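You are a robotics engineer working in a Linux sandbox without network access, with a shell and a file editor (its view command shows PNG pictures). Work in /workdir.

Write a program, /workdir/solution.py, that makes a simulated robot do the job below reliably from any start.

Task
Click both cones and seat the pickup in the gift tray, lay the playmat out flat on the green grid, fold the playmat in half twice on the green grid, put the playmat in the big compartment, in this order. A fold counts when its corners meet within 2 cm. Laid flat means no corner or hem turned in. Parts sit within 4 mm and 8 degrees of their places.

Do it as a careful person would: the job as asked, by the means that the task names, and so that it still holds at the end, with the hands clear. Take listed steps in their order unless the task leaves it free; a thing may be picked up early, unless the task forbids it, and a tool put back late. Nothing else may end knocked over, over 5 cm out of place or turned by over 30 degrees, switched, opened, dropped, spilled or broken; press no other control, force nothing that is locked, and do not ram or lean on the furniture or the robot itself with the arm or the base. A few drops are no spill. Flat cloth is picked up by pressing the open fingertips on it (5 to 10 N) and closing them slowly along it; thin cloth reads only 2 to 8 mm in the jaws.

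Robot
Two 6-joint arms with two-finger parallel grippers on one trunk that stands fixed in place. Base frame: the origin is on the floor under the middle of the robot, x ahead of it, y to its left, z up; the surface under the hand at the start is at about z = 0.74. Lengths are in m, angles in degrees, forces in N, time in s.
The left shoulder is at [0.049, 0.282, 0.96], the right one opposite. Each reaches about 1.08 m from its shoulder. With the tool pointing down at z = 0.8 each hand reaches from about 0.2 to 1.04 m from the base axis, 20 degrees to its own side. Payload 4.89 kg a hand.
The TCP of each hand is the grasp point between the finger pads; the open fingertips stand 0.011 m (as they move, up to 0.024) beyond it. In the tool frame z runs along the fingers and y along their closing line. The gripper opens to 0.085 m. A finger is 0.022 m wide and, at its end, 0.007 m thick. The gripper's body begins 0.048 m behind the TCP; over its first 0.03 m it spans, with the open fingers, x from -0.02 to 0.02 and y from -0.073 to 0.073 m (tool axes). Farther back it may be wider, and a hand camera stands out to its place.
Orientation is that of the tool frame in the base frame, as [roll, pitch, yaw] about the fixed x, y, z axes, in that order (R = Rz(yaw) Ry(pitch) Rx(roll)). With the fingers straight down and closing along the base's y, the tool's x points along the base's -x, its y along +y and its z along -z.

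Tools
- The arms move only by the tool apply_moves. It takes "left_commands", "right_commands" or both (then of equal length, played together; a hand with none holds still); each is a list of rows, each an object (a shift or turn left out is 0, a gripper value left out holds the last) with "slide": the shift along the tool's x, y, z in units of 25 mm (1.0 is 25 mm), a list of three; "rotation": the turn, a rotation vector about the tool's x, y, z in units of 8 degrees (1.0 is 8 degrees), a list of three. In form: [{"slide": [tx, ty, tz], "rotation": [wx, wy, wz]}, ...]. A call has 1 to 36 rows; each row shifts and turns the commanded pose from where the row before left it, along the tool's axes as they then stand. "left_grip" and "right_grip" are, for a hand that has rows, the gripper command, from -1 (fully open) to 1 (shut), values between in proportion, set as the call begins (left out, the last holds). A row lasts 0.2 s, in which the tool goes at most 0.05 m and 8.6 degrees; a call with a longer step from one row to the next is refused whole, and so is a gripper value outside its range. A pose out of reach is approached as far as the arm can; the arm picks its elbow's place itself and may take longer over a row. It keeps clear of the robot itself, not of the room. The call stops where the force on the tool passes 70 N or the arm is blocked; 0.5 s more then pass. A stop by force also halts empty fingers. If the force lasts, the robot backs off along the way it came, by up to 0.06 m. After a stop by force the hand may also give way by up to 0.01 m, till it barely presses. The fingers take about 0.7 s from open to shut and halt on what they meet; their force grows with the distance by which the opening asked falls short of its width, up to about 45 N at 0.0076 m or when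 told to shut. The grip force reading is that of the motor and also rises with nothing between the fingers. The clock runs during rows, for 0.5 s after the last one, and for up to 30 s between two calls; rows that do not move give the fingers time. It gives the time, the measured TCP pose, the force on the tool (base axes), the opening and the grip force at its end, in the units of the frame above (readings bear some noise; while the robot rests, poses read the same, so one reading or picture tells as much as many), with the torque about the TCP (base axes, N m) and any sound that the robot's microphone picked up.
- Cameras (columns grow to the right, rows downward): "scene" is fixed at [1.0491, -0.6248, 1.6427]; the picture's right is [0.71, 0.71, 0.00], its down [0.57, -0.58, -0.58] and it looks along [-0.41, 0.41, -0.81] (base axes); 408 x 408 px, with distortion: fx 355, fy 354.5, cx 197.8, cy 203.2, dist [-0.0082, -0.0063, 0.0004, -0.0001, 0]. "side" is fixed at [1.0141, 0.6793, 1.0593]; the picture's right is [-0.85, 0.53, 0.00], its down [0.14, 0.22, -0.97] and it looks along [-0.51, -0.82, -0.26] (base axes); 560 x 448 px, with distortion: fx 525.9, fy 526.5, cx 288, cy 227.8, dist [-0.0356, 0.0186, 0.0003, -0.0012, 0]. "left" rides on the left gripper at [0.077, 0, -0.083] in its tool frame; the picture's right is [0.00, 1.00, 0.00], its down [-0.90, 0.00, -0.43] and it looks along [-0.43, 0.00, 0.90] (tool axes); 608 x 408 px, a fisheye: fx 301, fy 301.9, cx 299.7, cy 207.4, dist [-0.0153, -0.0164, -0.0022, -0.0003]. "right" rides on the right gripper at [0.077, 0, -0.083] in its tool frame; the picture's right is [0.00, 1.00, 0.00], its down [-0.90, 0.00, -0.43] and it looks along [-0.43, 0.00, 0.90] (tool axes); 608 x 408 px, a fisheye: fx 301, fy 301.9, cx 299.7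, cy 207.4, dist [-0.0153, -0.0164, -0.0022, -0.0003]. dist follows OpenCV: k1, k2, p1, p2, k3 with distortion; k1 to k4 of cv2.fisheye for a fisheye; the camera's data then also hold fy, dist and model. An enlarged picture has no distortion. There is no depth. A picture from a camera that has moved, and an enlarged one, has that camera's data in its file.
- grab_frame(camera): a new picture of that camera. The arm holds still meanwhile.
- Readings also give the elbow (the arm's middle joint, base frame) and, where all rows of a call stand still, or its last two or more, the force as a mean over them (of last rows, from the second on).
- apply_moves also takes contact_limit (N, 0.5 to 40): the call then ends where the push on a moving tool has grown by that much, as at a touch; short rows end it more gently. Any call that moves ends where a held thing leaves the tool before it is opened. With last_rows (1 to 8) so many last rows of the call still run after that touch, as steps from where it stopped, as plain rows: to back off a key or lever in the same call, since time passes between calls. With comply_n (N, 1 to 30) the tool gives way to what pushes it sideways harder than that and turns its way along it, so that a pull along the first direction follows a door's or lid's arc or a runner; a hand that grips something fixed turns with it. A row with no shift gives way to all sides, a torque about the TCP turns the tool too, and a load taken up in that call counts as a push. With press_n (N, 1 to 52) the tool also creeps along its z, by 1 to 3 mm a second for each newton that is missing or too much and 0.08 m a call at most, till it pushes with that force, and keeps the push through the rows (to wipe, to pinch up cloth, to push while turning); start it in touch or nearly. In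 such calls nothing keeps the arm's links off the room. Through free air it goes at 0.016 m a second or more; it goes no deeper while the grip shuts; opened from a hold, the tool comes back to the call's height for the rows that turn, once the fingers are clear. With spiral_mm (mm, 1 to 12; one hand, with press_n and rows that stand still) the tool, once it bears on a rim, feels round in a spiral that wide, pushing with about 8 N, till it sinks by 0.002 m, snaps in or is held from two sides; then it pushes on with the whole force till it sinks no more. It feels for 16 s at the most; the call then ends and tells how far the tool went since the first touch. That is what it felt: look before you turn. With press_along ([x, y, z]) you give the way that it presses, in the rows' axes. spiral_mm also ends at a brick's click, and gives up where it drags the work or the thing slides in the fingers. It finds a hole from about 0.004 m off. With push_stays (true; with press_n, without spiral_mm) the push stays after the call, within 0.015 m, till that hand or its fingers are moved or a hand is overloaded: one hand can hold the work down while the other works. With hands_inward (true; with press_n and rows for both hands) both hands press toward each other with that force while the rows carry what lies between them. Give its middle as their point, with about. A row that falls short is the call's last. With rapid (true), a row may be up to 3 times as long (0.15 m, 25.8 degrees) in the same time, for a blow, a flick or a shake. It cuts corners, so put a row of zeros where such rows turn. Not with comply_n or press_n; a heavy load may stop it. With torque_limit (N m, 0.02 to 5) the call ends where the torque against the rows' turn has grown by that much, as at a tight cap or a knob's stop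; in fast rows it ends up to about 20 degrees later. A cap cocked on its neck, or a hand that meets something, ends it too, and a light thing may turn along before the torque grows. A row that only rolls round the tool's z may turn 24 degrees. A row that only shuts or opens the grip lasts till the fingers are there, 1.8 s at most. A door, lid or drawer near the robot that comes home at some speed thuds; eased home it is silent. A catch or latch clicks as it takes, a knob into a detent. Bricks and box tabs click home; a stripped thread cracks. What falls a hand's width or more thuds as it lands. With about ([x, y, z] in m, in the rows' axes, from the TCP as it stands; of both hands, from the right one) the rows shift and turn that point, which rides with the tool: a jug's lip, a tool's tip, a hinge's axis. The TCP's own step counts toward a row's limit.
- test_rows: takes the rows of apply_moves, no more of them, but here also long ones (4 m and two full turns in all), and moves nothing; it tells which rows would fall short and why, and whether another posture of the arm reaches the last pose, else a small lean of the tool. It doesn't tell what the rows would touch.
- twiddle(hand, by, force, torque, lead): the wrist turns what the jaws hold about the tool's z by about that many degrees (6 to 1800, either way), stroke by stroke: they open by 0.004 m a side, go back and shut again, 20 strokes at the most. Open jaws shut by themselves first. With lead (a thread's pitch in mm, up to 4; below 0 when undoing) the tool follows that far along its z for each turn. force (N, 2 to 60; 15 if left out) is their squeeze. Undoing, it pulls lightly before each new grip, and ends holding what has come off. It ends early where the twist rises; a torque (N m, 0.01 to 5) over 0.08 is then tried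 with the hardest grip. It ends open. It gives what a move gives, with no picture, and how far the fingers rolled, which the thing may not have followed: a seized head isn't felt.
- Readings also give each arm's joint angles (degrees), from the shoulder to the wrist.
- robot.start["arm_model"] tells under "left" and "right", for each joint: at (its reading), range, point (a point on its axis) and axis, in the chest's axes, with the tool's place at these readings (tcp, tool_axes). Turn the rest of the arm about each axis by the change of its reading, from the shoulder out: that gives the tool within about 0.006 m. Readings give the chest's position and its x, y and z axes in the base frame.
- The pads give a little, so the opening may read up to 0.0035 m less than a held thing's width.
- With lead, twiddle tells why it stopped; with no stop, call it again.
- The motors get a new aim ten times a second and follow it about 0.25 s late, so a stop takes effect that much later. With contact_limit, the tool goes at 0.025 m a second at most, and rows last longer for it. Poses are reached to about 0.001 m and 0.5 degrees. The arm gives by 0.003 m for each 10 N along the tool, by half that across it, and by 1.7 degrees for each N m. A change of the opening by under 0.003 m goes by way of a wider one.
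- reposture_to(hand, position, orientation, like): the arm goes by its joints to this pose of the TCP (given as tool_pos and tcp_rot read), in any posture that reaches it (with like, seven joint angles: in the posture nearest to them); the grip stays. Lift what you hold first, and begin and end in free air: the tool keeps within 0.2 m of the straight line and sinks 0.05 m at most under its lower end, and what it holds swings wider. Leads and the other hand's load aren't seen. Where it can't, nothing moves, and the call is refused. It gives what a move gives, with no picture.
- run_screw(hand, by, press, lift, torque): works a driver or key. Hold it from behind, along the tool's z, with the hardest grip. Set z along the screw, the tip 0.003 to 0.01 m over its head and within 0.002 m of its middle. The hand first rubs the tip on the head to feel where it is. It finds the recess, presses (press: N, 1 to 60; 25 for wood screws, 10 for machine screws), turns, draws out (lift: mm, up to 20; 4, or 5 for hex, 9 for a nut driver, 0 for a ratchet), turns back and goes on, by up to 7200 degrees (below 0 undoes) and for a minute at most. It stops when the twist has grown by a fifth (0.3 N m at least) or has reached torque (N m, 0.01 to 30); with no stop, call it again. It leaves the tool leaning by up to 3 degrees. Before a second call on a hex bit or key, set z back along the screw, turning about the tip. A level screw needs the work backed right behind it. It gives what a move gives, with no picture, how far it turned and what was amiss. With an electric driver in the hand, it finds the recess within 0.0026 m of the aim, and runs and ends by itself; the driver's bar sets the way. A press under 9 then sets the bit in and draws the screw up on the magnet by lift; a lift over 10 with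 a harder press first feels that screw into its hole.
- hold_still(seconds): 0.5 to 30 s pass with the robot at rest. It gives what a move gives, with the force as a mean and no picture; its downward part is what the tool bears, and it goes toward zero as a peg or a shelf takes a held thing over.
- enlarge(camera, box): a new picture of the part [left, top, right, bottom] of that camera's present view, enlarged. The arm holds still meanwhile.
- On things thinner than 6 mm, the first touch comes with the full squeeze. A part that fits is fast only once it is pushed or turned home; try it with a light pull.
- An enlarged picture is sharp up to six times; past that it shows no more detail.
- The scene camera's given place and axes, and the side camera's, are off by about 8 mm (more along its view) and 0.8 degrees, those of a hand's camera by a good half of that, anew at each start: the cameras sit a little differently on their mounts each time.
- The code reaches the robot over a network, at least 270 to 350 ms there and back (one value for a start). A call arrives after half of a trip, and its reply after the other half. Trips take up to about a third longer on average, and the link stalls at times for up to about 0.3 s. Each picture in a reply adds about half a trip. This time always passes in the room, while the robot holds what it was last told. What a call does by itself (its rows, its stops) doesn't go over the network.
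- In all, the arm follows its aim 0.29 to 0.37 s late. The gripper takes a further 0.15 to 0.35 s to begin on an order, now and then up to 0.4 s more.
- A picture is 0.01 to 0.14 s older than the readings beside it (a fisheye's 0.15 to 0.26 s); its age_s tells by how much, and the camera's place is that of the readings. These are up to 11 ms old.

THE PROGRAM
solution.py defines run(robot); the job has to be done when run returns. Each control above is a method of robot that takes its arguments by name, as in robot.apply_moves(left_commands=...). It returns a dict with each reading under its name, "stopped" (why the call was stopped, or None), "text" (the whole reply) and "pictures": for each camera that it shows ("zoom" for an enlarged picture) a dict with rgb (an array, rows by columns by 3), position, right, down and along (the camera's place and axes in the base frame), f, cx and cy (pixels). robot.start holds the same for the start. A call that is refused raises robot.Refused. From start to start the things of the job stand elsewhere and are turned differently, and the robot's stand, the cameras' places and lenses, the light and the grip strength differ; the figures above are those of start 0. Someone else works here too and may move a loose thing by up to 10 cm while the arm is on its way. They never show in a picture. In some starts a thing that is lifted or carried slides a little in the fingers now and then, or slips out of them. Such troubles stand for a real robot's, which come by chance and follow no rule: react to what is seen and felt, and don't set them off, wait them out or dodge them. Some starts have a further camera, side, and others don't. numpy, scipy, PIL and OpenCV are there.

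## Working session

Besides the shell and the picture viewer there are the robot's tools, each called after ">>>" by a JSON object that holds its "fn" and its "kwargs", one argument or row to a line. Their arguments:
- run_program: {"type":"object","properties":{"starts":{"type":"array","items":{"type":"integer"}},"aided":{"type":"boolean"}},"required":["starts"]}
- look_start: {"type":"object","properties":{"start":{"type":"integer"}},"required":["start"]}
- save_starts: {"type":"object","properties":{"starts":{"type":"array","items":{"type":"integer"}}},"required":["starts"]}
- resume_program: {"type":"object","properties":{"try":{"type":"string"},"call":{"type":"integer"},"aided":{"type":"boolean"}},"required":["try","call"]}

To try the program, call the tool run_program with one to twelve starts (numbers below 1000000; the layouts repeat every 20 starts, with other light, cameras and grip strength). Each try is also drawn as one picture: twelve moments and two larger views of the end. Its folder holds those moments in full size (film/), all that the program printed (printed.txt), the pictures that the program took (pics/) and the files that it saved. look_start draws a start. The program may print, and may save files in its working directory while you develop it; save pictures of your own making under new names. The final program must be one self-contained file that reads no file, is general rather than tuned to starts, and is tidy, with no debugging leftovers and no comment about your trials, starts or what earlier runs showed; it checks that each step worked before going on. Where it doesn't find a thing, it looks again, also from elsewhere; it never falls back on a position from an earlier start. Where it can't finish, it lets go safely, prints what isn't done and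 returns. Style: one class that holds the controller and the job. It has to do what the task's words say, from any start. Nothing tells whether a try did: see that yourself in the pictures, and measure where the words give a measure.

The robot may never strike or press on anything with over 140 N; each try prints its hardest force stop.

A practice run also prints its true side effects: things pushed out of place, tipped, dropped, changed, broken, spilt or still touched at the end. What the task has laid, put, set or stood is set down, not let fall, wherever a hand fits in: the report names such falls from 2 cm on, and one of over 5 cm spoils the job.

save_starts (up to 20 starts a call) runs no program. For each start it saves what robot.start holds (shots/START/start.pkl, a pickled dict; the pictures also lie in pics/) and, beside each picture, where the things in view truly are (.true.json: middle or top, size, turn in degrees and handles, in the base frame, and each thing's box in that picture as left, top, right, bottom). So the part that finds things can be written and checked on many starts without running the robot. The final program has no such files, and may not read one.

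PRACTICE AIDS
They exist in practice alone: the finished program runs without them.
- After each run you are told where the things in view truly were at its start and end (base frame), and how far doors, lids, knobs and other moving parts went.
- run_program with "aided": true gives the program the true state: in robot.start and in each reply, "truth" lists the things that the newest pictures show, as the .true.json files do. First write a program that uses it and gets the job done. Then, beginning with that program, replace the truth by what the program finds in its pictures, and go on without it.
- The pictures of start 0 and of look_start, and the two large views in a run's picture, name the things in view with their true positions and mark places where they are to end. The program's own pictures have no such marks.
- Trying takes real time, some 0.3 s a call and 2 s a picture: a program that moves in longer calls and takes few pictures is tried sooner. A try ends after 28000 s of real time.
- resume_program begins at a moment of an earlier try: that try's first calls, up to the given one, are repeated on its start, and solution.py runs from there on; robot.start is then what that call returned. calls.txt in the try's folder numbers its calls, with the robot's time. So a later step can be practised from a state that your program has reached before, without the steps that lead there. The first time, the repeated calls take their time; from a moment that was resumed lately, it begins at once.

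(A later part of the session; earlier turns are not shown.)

View /tmp/m.png

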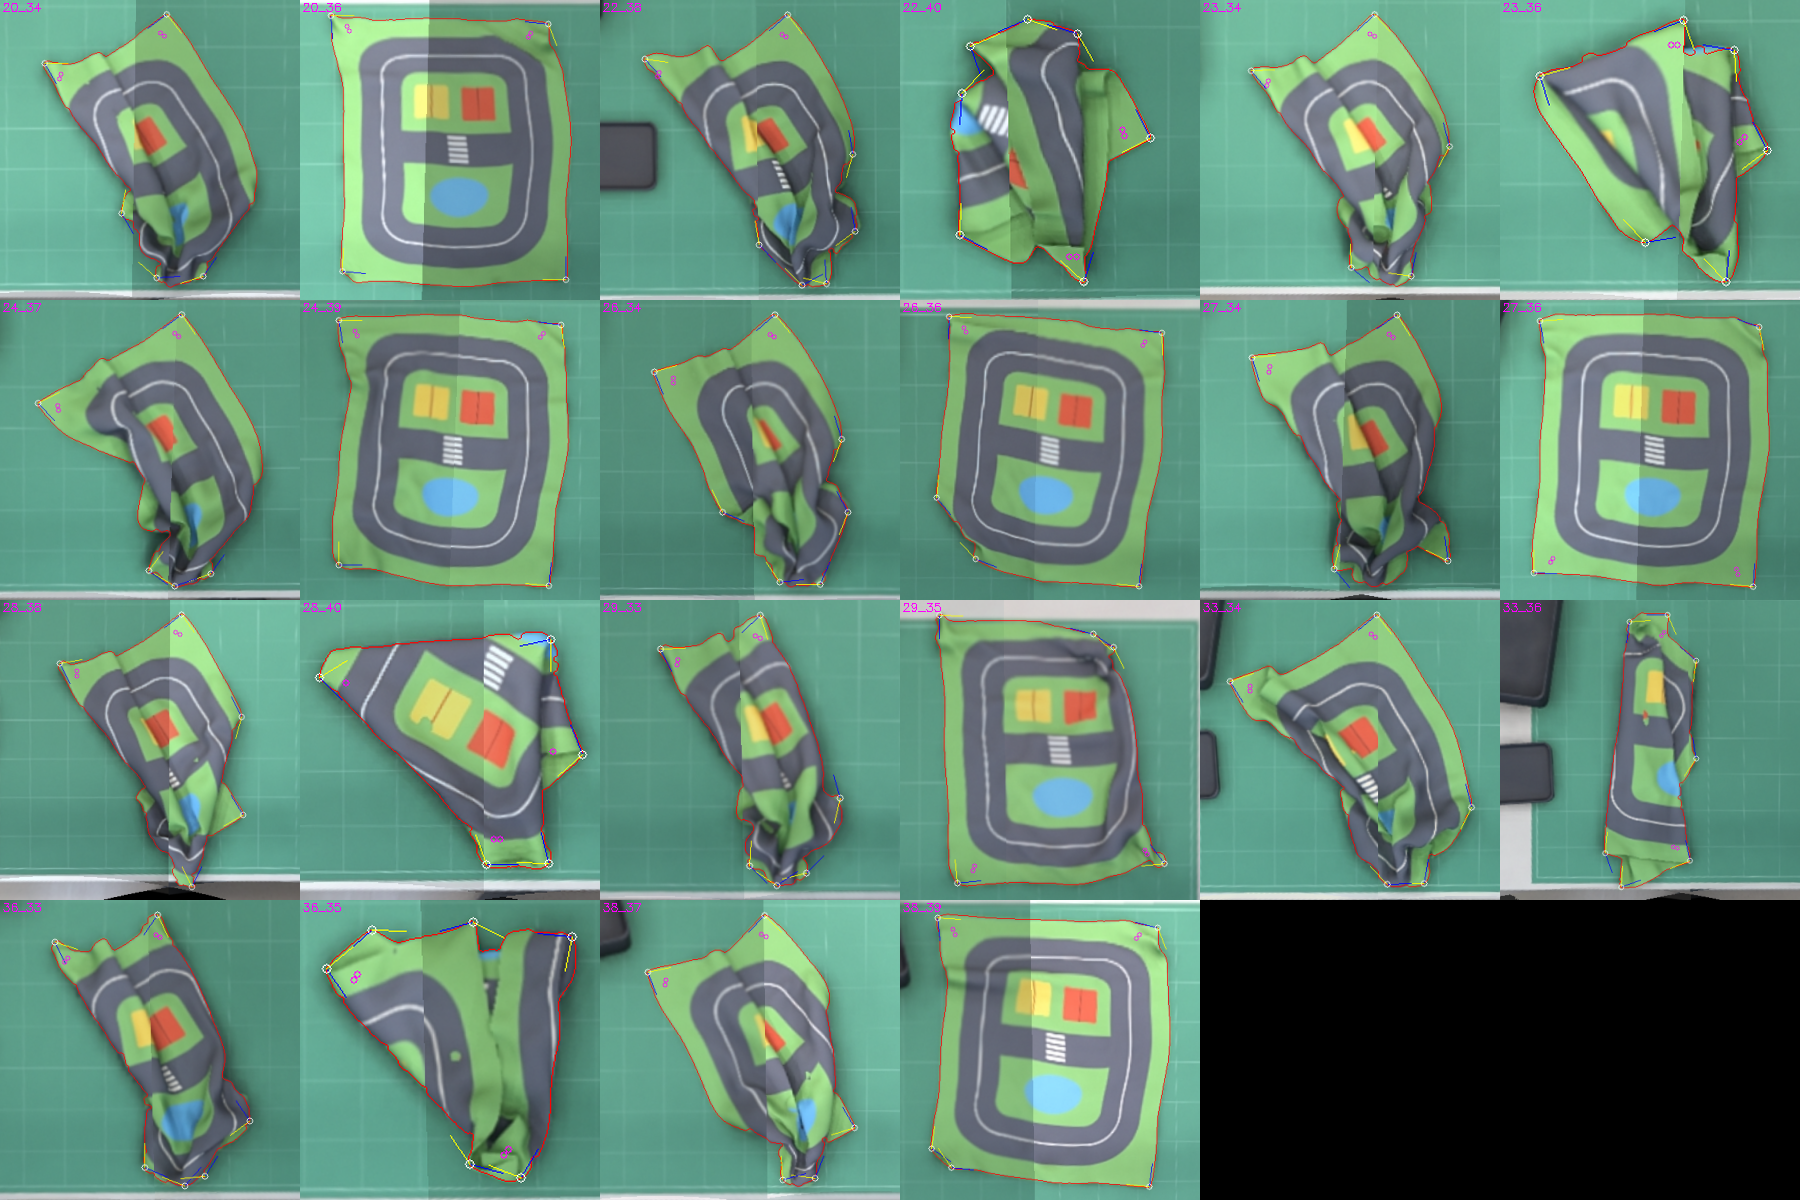

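```bash
cd /workdir; wc -l src/*.py dev/tail.py; cat dev/build.sh; cat dev/tail.py; cat src/a_head.py
```

```text
  322 src/a_head.py
  240 src/b_motion.py
  199 src/c_survey.py
  383 src/d_parts.py
   86 src/e_matview.py
  394 src/f_mat.py
  181 dev/tail.py
 1805 total
#!/bin/bash
cd /workdir; cat src/[a-y]_*.py dev/tail.py dev/draw.py dev/states.py "$@" > solution.py; python3 -m py_compile solution.py
    # ---- dev only
    def log(self, *a):
        print(round(self.reading['clock'], 1), *a)

    def say(self, tag, h):
        l = self.reading
        extra = [x for x in l['text'].split('\n') if not x.startswith(('left', 'right', 'clock', 'chest'))]
        print(round(l['clock'], 1), tag, h, self.measured(h).round(4).tolist(), 'F', l[h + '_force'], 'w', l[h + '_gripper_width'], 'gf', l[h + '_grip_force'], extra)

    def peek(self, tag):
        _peeks[0] += 1
        if PEEK and 'side' in CAMS:
            c = snap(self, f'{_peeks[0]:02d}_{tag}', 'side', [110, 90, 430, 410])
        elif PEEK:
            c = snap(self, f'{_peeks[0]:02d}_{tag}', 'scene', [80, 70, 330, 320])
        else:
            return True
        if c is not None: print('     gaps', gaps(c))
        return True

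    def mark(self, name, **extra):
        _marks[name] = _marks.get(name, -1) + 1
        self.extra = extra
        save_state(self, f'{name}{_marks[name]}' if name == 'scan' else name)

    def note(self, tag, chart, corners=(), marks=()):
        _peeks[0] += 1
        c = truth(self, tag)
        if c is not None: print('     gaps', gaps(c))
        if chart is None: return
        im = draw(chart, corners, None, marks)
        if c is not None:
            for k, p in enumerate(c):
                q = (p[:2] - chart['points'][0, 0]) / MAP_STEP
                at = (int(im.shape[1] - 1 - round(q[1])), int(im.shape[0] - 1 - round(q[0])))
                cv2.circle(im, at, 2, (0, 0, 0), -1); cv2.putText(im, 'ABCD'[k], (at[0] + 5, at[1]), 0, 0.4, (0, 0, 0))
        cv2.imwrite(f'x_{_peeks[0]:02d}_{tag}.png', im[50:-50, 50:-50])

_peeks = [0]
_marks = {}
PEEK = True
CAMS = ['side']
import pickle as _pk
np.set_printoptions(suppress=True, linewidth=200)
_dev = GiftSetPacker.develop
_count = [0]
def _develop(self, hand, raw):
    _count[0] += 1
    _pk.dump({'hand': hand, 'raw': raw, 'reading': {k: v for k, v in self.reading.items() if k != 'pictures'},
              'state': {k: v for k, v in vars(self).items() if k not in ('robot', 'reading', 'first')}}, open(f'p{_count[0]:03d}.pkl', 'wb'))
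    self.pic_no = _count[0]
    return _dev(self, hand, raw)
GiftSetPacker.develop = _develop

_truth = {}
class _Spy:
    def __init__(self, robot):
        self._r = robot
        self.start, self.Refused = robot.start, robot.Refused
        self.n = 0
    def __getattr__(self, name):
        f = getattr(self._r, name)
        def call(**kw):
            r = f(**kw)
            self.n += 1
            for t in r.get('truth') or []:
                _truth[t['name']] = t
            return r
        return call

def truth(j, tag=''):
    t = _truth.get('playmat')
    if t:
        print(round(j.reading['clock'], 1), 'call', j.robot.n, 'pic', _count[0], tag, {k: v for k, v in t.items() if k in ('own_corners', 'top_z', 'lies_open') or k not in ('name', 'centre', 'corners', 'box')})
        return np.array(t['own_corners'])

def top(j, name, hand='right'):
    x, y = j.grid[:2]
    j.travel({hand: pose((x - 0.08, y), TABLE + 0.33)}, settle=1, grips={hand: OPEN})
    pic = j.zoom(hand, at_height((x, y), TABLE), 0.25)
    cv2.imwrite(f'x_{name}.png', (pic['rgb'][..., ::-1] * 255).astype(np.uint8))
    return truth(j, name)

def snap(j, name, cam='side', box=None):
    rep = j.robot.grab_frame(camera=cam) if box is None else j.robot.enlarge(camera=cam, box=box)
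    cv2.imwrite(f'x_{name}.png', rep['pictures'][cam if box is None else 'zoom']['rgb'][..., ::-1])
    return truth(j, name)

def pinch(j, goals, opening, force=7, steps=None, tag='pinch'):
    hands = list(goals)
    z = TABLE + tip_length(opening)
    j.travel({h: pose(g[:2], z + 0.012, g[2]) for h, g in goals.items()}, grips=dict.fromkeys(hands, opening), settle=1)
    for h in hands:
        j.go(h, j.raised(h, -0.012), speed=0.05)
        j.rest([h], 3, press_n=force)
        j.say(tag + ' pressed', h)
        for w in steps or (0,):
            j.rest([h], 2, grip=w, press_n=force)
        j.say(tag + ' shut', h)

def pinch2(j, goals, opening, force=7, tag='pinch'):
    hands = list(goals)
    z = TABLE + tip_length(opening)
    j.travel({h: pose(g[:2], z + 0.012, g[2]) for h, g in goals.items()}, grips=dict.fromkeys(hands, opening), settle=1)
    j.move({h: [j.raised(h, -0.011)] for h in hands}, speed=0.05, press_n=force, settle=2)
    for h in hands: j.say(tag + ' pressed', h)
    j.rest(hands, 1, grip=0, press_n=force)
    for h in hands: j.say(tag + ' shut', h)

def top(j, name, hand=None):
    x, y = j.grid[:2]
    pics = j.sweep([(x - 0.05, y + 0.15, y - 0.15, TABLE + 0.33, 0)])
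    pts = at_height(lattice(j.grid, (0.56, 0.6), 0.001), TABLE + 0.002)
    ims = [sample(p, p['rgb'], pts) for p in pics]
    cost = [sample(p, p['hidden'], pts) * 5 + (np.abs(project(p, pts) - p['centre']) > p['centre'] - 8).any(-1) * 5 + norm(pts - p['position']) for p in pics]
    im = np.where((cost[0] < cost[1])[..., None], *ims)
    im = (im[::-1, ::-1, ::-1] * 255).astype(np.uint8).copy()
    c = truth(j, name)
    if c is not None:
        for k, p in enumerate(turned(c[:, :2] - j.grid[:2], -j.grid[2])):
            at = (int(round(300 - p[1] * 1000)), int(round(280 - p[0] * 1000)))
            cv2.circle(im, at, 4, (255, 0, 255), 1); cv2.putText(im, 'ABCD'[k], (at[0] + 5, at[1]), 0, 0.4, (255, 0, 255))
    cv2.imwrite(f'x_{name}.png', im)
    return c

def corner_shots(j, corners, tag, z=0.12):
    x, y = j.grid[:2]
    for k, c in enumerate(corners):
        h = 'left' if c[1] > y else 'right'
        j.hover(h, c[:2], 0, TABLE + z)
        pic = j.zoom(h, at_height(c, TABLE), 0.05)
        cv2.imwrite(f'x_{tag}{k}.png', (pic['rgb'][..., ::-1] * 255).astype(np.uint8))

def pair(centre, way, half, z, yaws):
    return {h: pose(np.asarray(centre) + SIDE[h] * half * heading(way + 90), TABLE + z, yaws[h] + way) for h in HANDS}

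def go2(j, *ps, **kw):
    ok = j.move({h: [p[h] for p in ps] for h in HANDS}, **kw)
    if not ok: print('NOT ok', j.reading['stopped'], j.measured('left').round(3), j.measured('right').round(3))

def gaps(c):
    return {a + b: round(float(norm(c['ABCD'.index(a)] - c['ABCD'.index(b)])) * 1000) for a, b in itertools.combinations('ABCD', 2)}

V = dict(lean=40, lead=0.026, depth=0.02, inset=0.024, yaw=90, slack=0.024, rounds=7, border=0.046, inset1=0.024, inset2=0.022, inset3=0.1, depth3=0.02)
import os as _os, time as _time
def save_state(j, name):
    _pk.dump({k: v for k, v in vars(j).items() if k not in ('robot', 'reading', 'room')}, open(f'state_{name}.pkl', 'wb'))
    print('STATE', name, 'call', j.robot.n, 'clock', j.reading['clock'], 'wall', round(_time.time() - _t0))
_t0 = _time.time()
import sys as _sys, traceback as _tb
RUN, START = [int(x) for x in _os.path.basename(_os.getcwd()).split('_start')] if '_start' in _os.getcwd() else (0, 0)
def logged(f):
    def run(robot):
        out, _sys.stdout = _sys.stdout, open('log.txt', 'w', buffering=1)
        try:
            f(_Spy(robot))
        except Exception:
            _tb.print_exc(file=_sys.stdout); print('EXC', _tb.format_exc().splitlines()[-1], file=out)
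        print('wall', round(_time.time() - _t0), _time.ctime())
        _sys.stdout = out
    return run
def restored(robot, run, name):
    j = GiftSetPacker.__new__(GiftSetPacker)
    vars(j).update(_pk.load(open(f'/workdir/runs/{run:03d}_start{START}/state_{name}.pkl', 'rb')))
    j.robot, j.reading = robot, robot.start
    return j

def closeup(j, name, point, half=45, cam='side'):
    c = CAM0[cam]
    d = np.asarray(point, float) - c['position']
    u, v = c['cx'] + c['f'] * (d @ c['right']) / (d @ c['along']), c['cy'] + c['f'] * (d @ c['down']) / (d @ c['along'])
    h, w = c['rgb'].shape[:2]
    u, v = np.clip(u, half, w - half), np.clip(v, half, h - half)
    _peeks[0] += 1
    rep = j.robot.enlarge(camera=cam, box=[int(u - half), int(v - half), int(u + half), int(v + half)])
    cv2.imwrite(f'x_{_peeks[0]:02d}_{name}.png', rep['pictures']['zoom']['rgb'][..., ::-1])
    return np.array(_truth['playmat']['own_corners']) if 'playmat' in _truth else None
CAM0 = {}
def fingertips(j, h):
    p = j.measured(h)
    return p[:3] + attitude(p).apply([0, 0, tip_length(j.width(h))])
"""Packs the road gift set: cones and pickup into the gift tray, then the playmat, laid flat and folded twice.

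Hand poses are vectors [x, y, z, yaw, tilt_x, tilt_y]: fingers down, turned by yaw about the vertical and then
tilted by the rotation vector (tilt_x, tilt_y, 0).  At yaw 0 the jaws close along y and the camera looks ahead.
"""
import itertools
import math

import cv2
import numpy as np
from scipy import ndimage
from scipy.optimize import least_squares
from scipy.spatial.transform import Rotation

HANDS = ('left', 'right')
SIDE = {'left': 1, 'right': -1}
TABLE = 0.74
TRAVEL = TABLE + 0.14
OPEN = 0.085

GRID = np.array([0.42, 0.46])
GRID_CELLS = (8, 9)
TRAY = np.array([0.24, 0.31])
TRAY_RIM = 0.035
TRAY_WALL = 0.003
INSERT_TOP = TABLE + 0.030
INSERT_Y = -0.1135
INSERT_DEPTH = 0.077
PEG_X = 0.0778
PEG_HEIGHT = 0.011
POCKET = np.array([0.070, 0.036])
POCKET_DEPTH = 0.008
COMPARTMENT_Y = 0.038
TRAY_FLOOR = 0.004

MAT = np.array([0.35, 0.295])
LAYER = 0.002
MAP_STEP = 0.001

SHUT_TIP = 0.024
PINCH = 0.044           # Opening with which cloth is pinched up.
PINCH_DEPTH = 0.020     # From the hem to the middle of the pinch, so that the outer finger stands just off the cloth.
PINCH_INSET = 0.024     # From a corner along the hem to the middle of the pinch.
HEM_LEAD = 0.026        # How far ahead of the fingertips a pinched hem comes to lie.
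HANG = 0.385            # Height from which the mat hangs free.

# Hue range (degrees), least saturation and least value of each colour.
COLOURS = {
    'orange': (9, 36, 0.42, 0.22),
    'shaded orange': (2, 36, 0.33, 0.06),
    'yellow': (38, 75, 0.28, 0.28),
    'lime': (75, 132, 0.17, 0.15),
    'road': (190, 275, 0.07, 0.18),
    'teal': (138, 180, 0.20, 0.18),
    'blue': (195, 235, 0.42, 0.15),
    'bluish': (200, 232, 0.20, 0.30),
}


def ring(radius, z, count=48):
    a = np.linspace(0, 2 * math.pi, count, endpoint=False)
    return np.stack([radius * np.cos(a), radius * np.sin(a), np.full(count, z)], 1)


def block(xs, ys, zs):
    return np.array(list(itertools.product(xs, ys, zs)), float)


# Points whose convex hull is the outline of a thing, in its own frame (origin under its middle).
CONE = np.vstack([ring(0.0129, 0.0005), ring(0.0129, 0.003), ring(0.0035, 0.039)])
CONE_TAPER = 0.31
ROOF = block((-0.0054, 0.0106), (-0.0121, 0.0121), (0.0268,))
PICKUP = np.vstack([block((-0.0321, 0.0321), (-0.0137, 0.0137), (0.006, 0.013)),
                    block((-0.0319, -0.008), (-0.0129, 0.0129), (0.0215,)), ROOF])
SHAPE = {'cone': CONE, 'pickup': PICKUP}
TRAY_BOX = block((-TRAY[0] / 2, TRAY[0] / 2), (-TRAY[1] / 2, TRAY[1] / 2), (0.0, TRAY_RIM))


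def toppled(points, turn, tip):
    """A model turned about the vertical, tipped toward its +x and laid on the ground with its middle over the origin."""
    points = Rotation.from_euler('zy', [turn, tip], degrees=True).apply(points)
    return points - [*(points.min(0) + points.max(0))[:2] / 2, points[:, 2].min()]


FALLEN = {'cone': [toppled(CONE, 0, 104.6)],
          'pickup': [toppled(PICKUP, *way) for way in ((90, 90), (-90, 90), (90, 180), (0, 90), (180, 90))]}


def heading(degrees):
    return np.array([math.cos(math.radians(degrees)), math.sin(math.radians(degrees))])


def bearing(vector):
    return math.degrees(math.atan2(vector[1], vector[0]))


def turned(points, degrees):
    c, s = heading(degrees)
    return np.asarray(points, float) @ np.array([[c, s], [-s, c]])


def wrap(degrees, period=360):
    return (degrees + period / 2) % period - period / 2


def norm(vector):
    return np.linalg.norm(vector, axis=-1)


def cross(a, b):
    return a[..., 0] * b[..., 1] - a[..., 1] * b[..., 0]


def rectangle(frame, size):
    """Corners, counter-clockwise, of a rectangle whose middle and turn are frame = (x, y, yaw)."""
    return frame[:2] + turned(np.array([[-1, -1], [1, -1], [1, 1], [-1, 1]]) * np.asarray(size) / 2, frame[2])


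def outside(frame, size, points):
    """How far points lie outside such a rectangle (below 0 inside it)."""
    d = np.abs(turned(np.asarray(points)[..., :2] - frame[:2], -frame[2])) - np.asarray(size) / 2
    return norm(np.maximum(d, 0)) + np.minimum(d.max(-1), 0)


def spin(yaw):
    return Rotation.from_euler('z', yaw, degrees=True)


def pose(xy, z, yaw=0.0, tilt=(0.0, 0.0)):
    return np.array([xy[0], xy[1], z, yaw, tilt[0], tilt[1]], float)


def attitude(p):
    return Rotation.from_rotvec([p[4], p[5], 0], degrees=True) * Rotation.from_euler('yz', [180, p[3]], degrees=True)


def pose_of(position, turn):
    fingers = turn.apply([0, 0, 1])
    axis = np.cross([0, 0, -1], fingers)
    tilt = axis / max(norm(axis), 1e-9) * math.degrees(math.atan2(norm(axis), -fingers[2]))
    upright = Rotation.from_rotvec(-tilt, degrees=True) * turn
    return np.array([*position, bearing(upright.apply([-1, 0, 0])), *tilt[:2]])


def leaning(p, way, degrees):
    """An upright pose leant about its shut fingertips, so that the fingers point toward a compass direction."""
    x, y = heading(way)
    leant = p + [0, 0, 0, 0, degrees * y, -degrees * x]
    leant[:3] += attitude(p).apply([0, 0, SHUT_TIP]) - attitude(leant).apply([0, 0, SHUT_TIP])
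    return leant


def tip_length(width):
    """How far the fingertips stand beyond the TCP at this opening."""
    return SHUT_TIP - 0.013 * (max(width - 0.01, 0) / 0.075) ** 2


def gripper_blocks(width):
    """Convex pieces, in the tool frame, that cover the gripper at this opening."""
    tip, half = tip_length(width), width / 2
    pieces = [block((-0.02, 0.02), (-0.03, 0.03), (-0.048, -0.06))]
    for side in (-1, 1):
        pad = np.vstack([block((-0.0115, 0.0115), (half - 0.0005, half + 0.009), (tip + 0.0005,)),
                         block((-0.0115, 0.0115), (half - 0.0005, half + 0.016), (tip - 0.02, tip - 0.04))])
        links = np.vstack([block((-0.018, 0.018), (half, half + 0.02), (tip - 0.036,)),
                           block((-0.012, 0.012), (half + 0.034,), (tip - 0.04,)),
                           block((-0.018, 0.018), (0.008, 0.045), (-0.06,))])
        pieces += [pad * [1, side, 1], links * [1, side, 1]]
    return pieces


def gripper_balls(p):
    """Middles and radii of balls that cover the gripper, its camera and the wrist at this pose."""
    balls = np.array([(0, 0.02, 0.01, 0.012), (0, -0.02, 0.01, 0.012), (0, 0.038, -0.035, 0.024), (0, -0.038, -0.035, 0.024),
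                      (0.08, 0, -0.09, 0.028), (-0.046, 0, -0.115, 0.022),
                      *[(0, 0, -back, 0.043) for back in (0.07, 0.11, 0.15, 0.19, 0.24, 0.27)]])
    return p[:3] + attitude(p).apply(balls[:, :3]), balls[:, 3]


def project(pic, points):
    x, y, z = np.moveaxis((np.asarray(points, float) - pic['position']) @ pic['axes'], -1, 0)
    if pic['dist'] is None:
        scale = 1 / np.maximum(z, 1e-6)
    else:
        r = np.hypot(x, y) + 1e-12
        angle = np.arctan2(r, z)
        scale = np.where(angle < 1.03, angle * np.polyval([*pic['dist'][::-1], 1], angle ** 2), 1e3) / r
    return np.stack([x, y], -1) * scale[..., None] * pic['focus'] + pic['centre']


def on_plane(pic, pixels, z=TABLE):
    """Where the rays of these pixels meet the level plane at height z."""
    xy = (np.asarray(pixels, float) - pic['centre']) / pic['focus']
    if pic['dist'] is not None:
        bent = angle = norm(xy) + 1e-12
        for _ in range(6):
            angle = bent / np.polyval([*pic['dist'][::-1], 1], angle ** 2)
        xy = xy * (np.tan(np.minimum(angle, 1.5)) / bent)[..., None]
    rays = np.concatenate([xy, np.ones_like(xy[..., :1])], -1) @ pic['axes'].T
    return pic['position'][:2] + rays[..., :2] * ((z - pic['position'][2]) / np.minimum(rays[..., 2], -1e-3))[..., None]


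def at_height(xy, z):
    xy = np.asarray(xy, float)
    return np.concatenate([xy[..., :2], np.full(xy.shape[:-1] + (1,), z)], -1)


def lattice(frame, size, step):
    """Table points that cover a rectangle, as an array [along its x, along its y, 2]."""
    u, v = (np.arange(-round(s / step / 2), round(s / step / 2) + 1) * step for s in size)
    return frame[:2] + turned(np.stack(np.meshgrid(u, v, indexing='ij'), -1), frame[2])


def sample(pic, image, points):
    uv = project(pic, points).astype(np.float32)
    return cv2.remap(image.astype(np.float32), uv[..., 0], uv[..., 1], cv2.INTER_LINEAR)


def colour(pic, name):
    low, high, saturation, value = COLOURS[name]
    h, s, v = np.moveaxis(pic['hsv'], -1, 0)
    return (h > low) & (h < high) & (s > saturation) & (v > value)


def disc(radius):
    return cv2.getStructuringElement(cv2.MORPH_ELLIPSE, (2 * int(radius) + 1,) * 2)


def grown(mask, radius):
    return cv2.dilate(mask.astype(np.uint8), disc(radius)) > 0


def shrunk(mask, radius):
    return cv2.erode(mask.astype(np.uint8), disc(radius)) > 0


def cleaned(mask, radius):
    return grown(shrunk(mask, radius), radius)


def patches(mask, gap, least):
    """The parts of a mask that lie over gap pixels apart and have at least so many pixels, largest first."""
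    labels, count = ndimage.label(grown(mask, gap / 2))
    sizes = np.bincount(labels[mask], minlength=count + 1)
    return [mask & (labels == k) for k in np.argsort(-sizes) if k and sizes[k] >= least]


def outline(mask):
    contours, _ = cv2.findContours(mask.astype(np.uint8), cv2.RETR_EXTERNAL, cv2.CHAIN_APPROX_NONE)
    return np.vstack([c[:, 0] for c in contours]).astype(float)


def read(chart, name, points):
    """A chart's mask at these table points."""
    index = np.clip(np.round((points - chart['points'][0, 0]) / MAP_STEP).astype(int), 0, np.array(chart[name].shape) - 1)
    return chart[name][index[..., 0], index[..., 1]]


def rim_of(chart, mask):
    """The outline of a patch of a chart, counter-clockwise, as table points one map step apart."""
    rim = chart['points'][0, 0] + outline(mask)[:, ::-1] * MAP_STEP
    if cross(rim, np.roll(rim, -1, 0)).sum() < 0:
        rim = rim[::-1]
    rim = ndimage.gaussian_filter1d(rim, 1.5, axis=0, mode='wrap')
    run = np.append(0, np.cumsum(norm(np.diff(rim, axis=0))))
    return np.stack([np.interp(np.arange(0, run[-1], MAP_STEP), run, values) for values in rim.T], 1)


def silhouette(pic, points):
    mask = np.zeros(pic['rgb'].shape[:2], np.uint8)
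    pixels = project(pic, points)
    pixels = pixels[np.abs(pixels).max(1) < 2e4]
    if len(pixels) > 2:
        cv2.fillConvexPoly(mask, cv2.convexHull(pixels.round().astype(np.int32)), 1)
    return mask > 0


def fit_outline(pic, shapes, place, turn, free, noise=0.0004):
    """Shifts and turns a model till its convex outlines match those of the masks in shapes = [(mask, points)].

    free lists the degrees of freedom: 0 to 2 shift along, 3 to 5 turn about, the model's own axes.
    Gives the place, the turn and the mean misfit in metres.
    """
    eye, level = pic['position'], place[2]
    ways = ring(1, 0, 72)[:, :2].T
    seen, clear = [], []
    for mask, _ in shapes:
        pixels = outline(mask)
        extents = on_plane(pic, pixels, level) @ ways
        u, v = pixels[extents.argmax(0)].astype(int).T
        seen.append(extents.max(0))
        clear.append(~pic['hidden'][v, u])
    clear = np.concatenate(clear)

    def moved(values):
        step = np.zeros(6)
        step[list(free)] = values
        return place + turn.apply(step[:3]), turn * Rotation.from_rotvec(step[3:] * 20)

    def misfit(values):
        p, r = moved(values)
        rays = [r.apply(points) + p - eye for _, points in shapes]
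        excess = np.concatenate([((eye[:2] + ray[:, :2] * ((level - eye[2]) / ray[:, 2:])) @ ways).max(0) - extent
                                 for ray, extent in zip(rays, seen)]) / noise
        return np.append(np.where(clear, excess, np.minimum(excess, 0)), values * 30)

    values = np.zeros(len(free))
    for loss in ('soft_l1', 'cauchy'):
        values = least_squares(misfit, values, loss=loss, x_scale=0.001, max_nfev=40).x
    errors = np.minimum(np.abs(misfit(values)[:len(clear)]), 15) * noise
    return *moved(values), errors.sum() / clear.sum() if clear.mean() > 0.3 else 1.0


def yaw_of(turn):
    return bearing(turn.apply([1, 0, 0]))


def require(condition, problem):
    if not condition:
        raise RuntimeError(problem)
```

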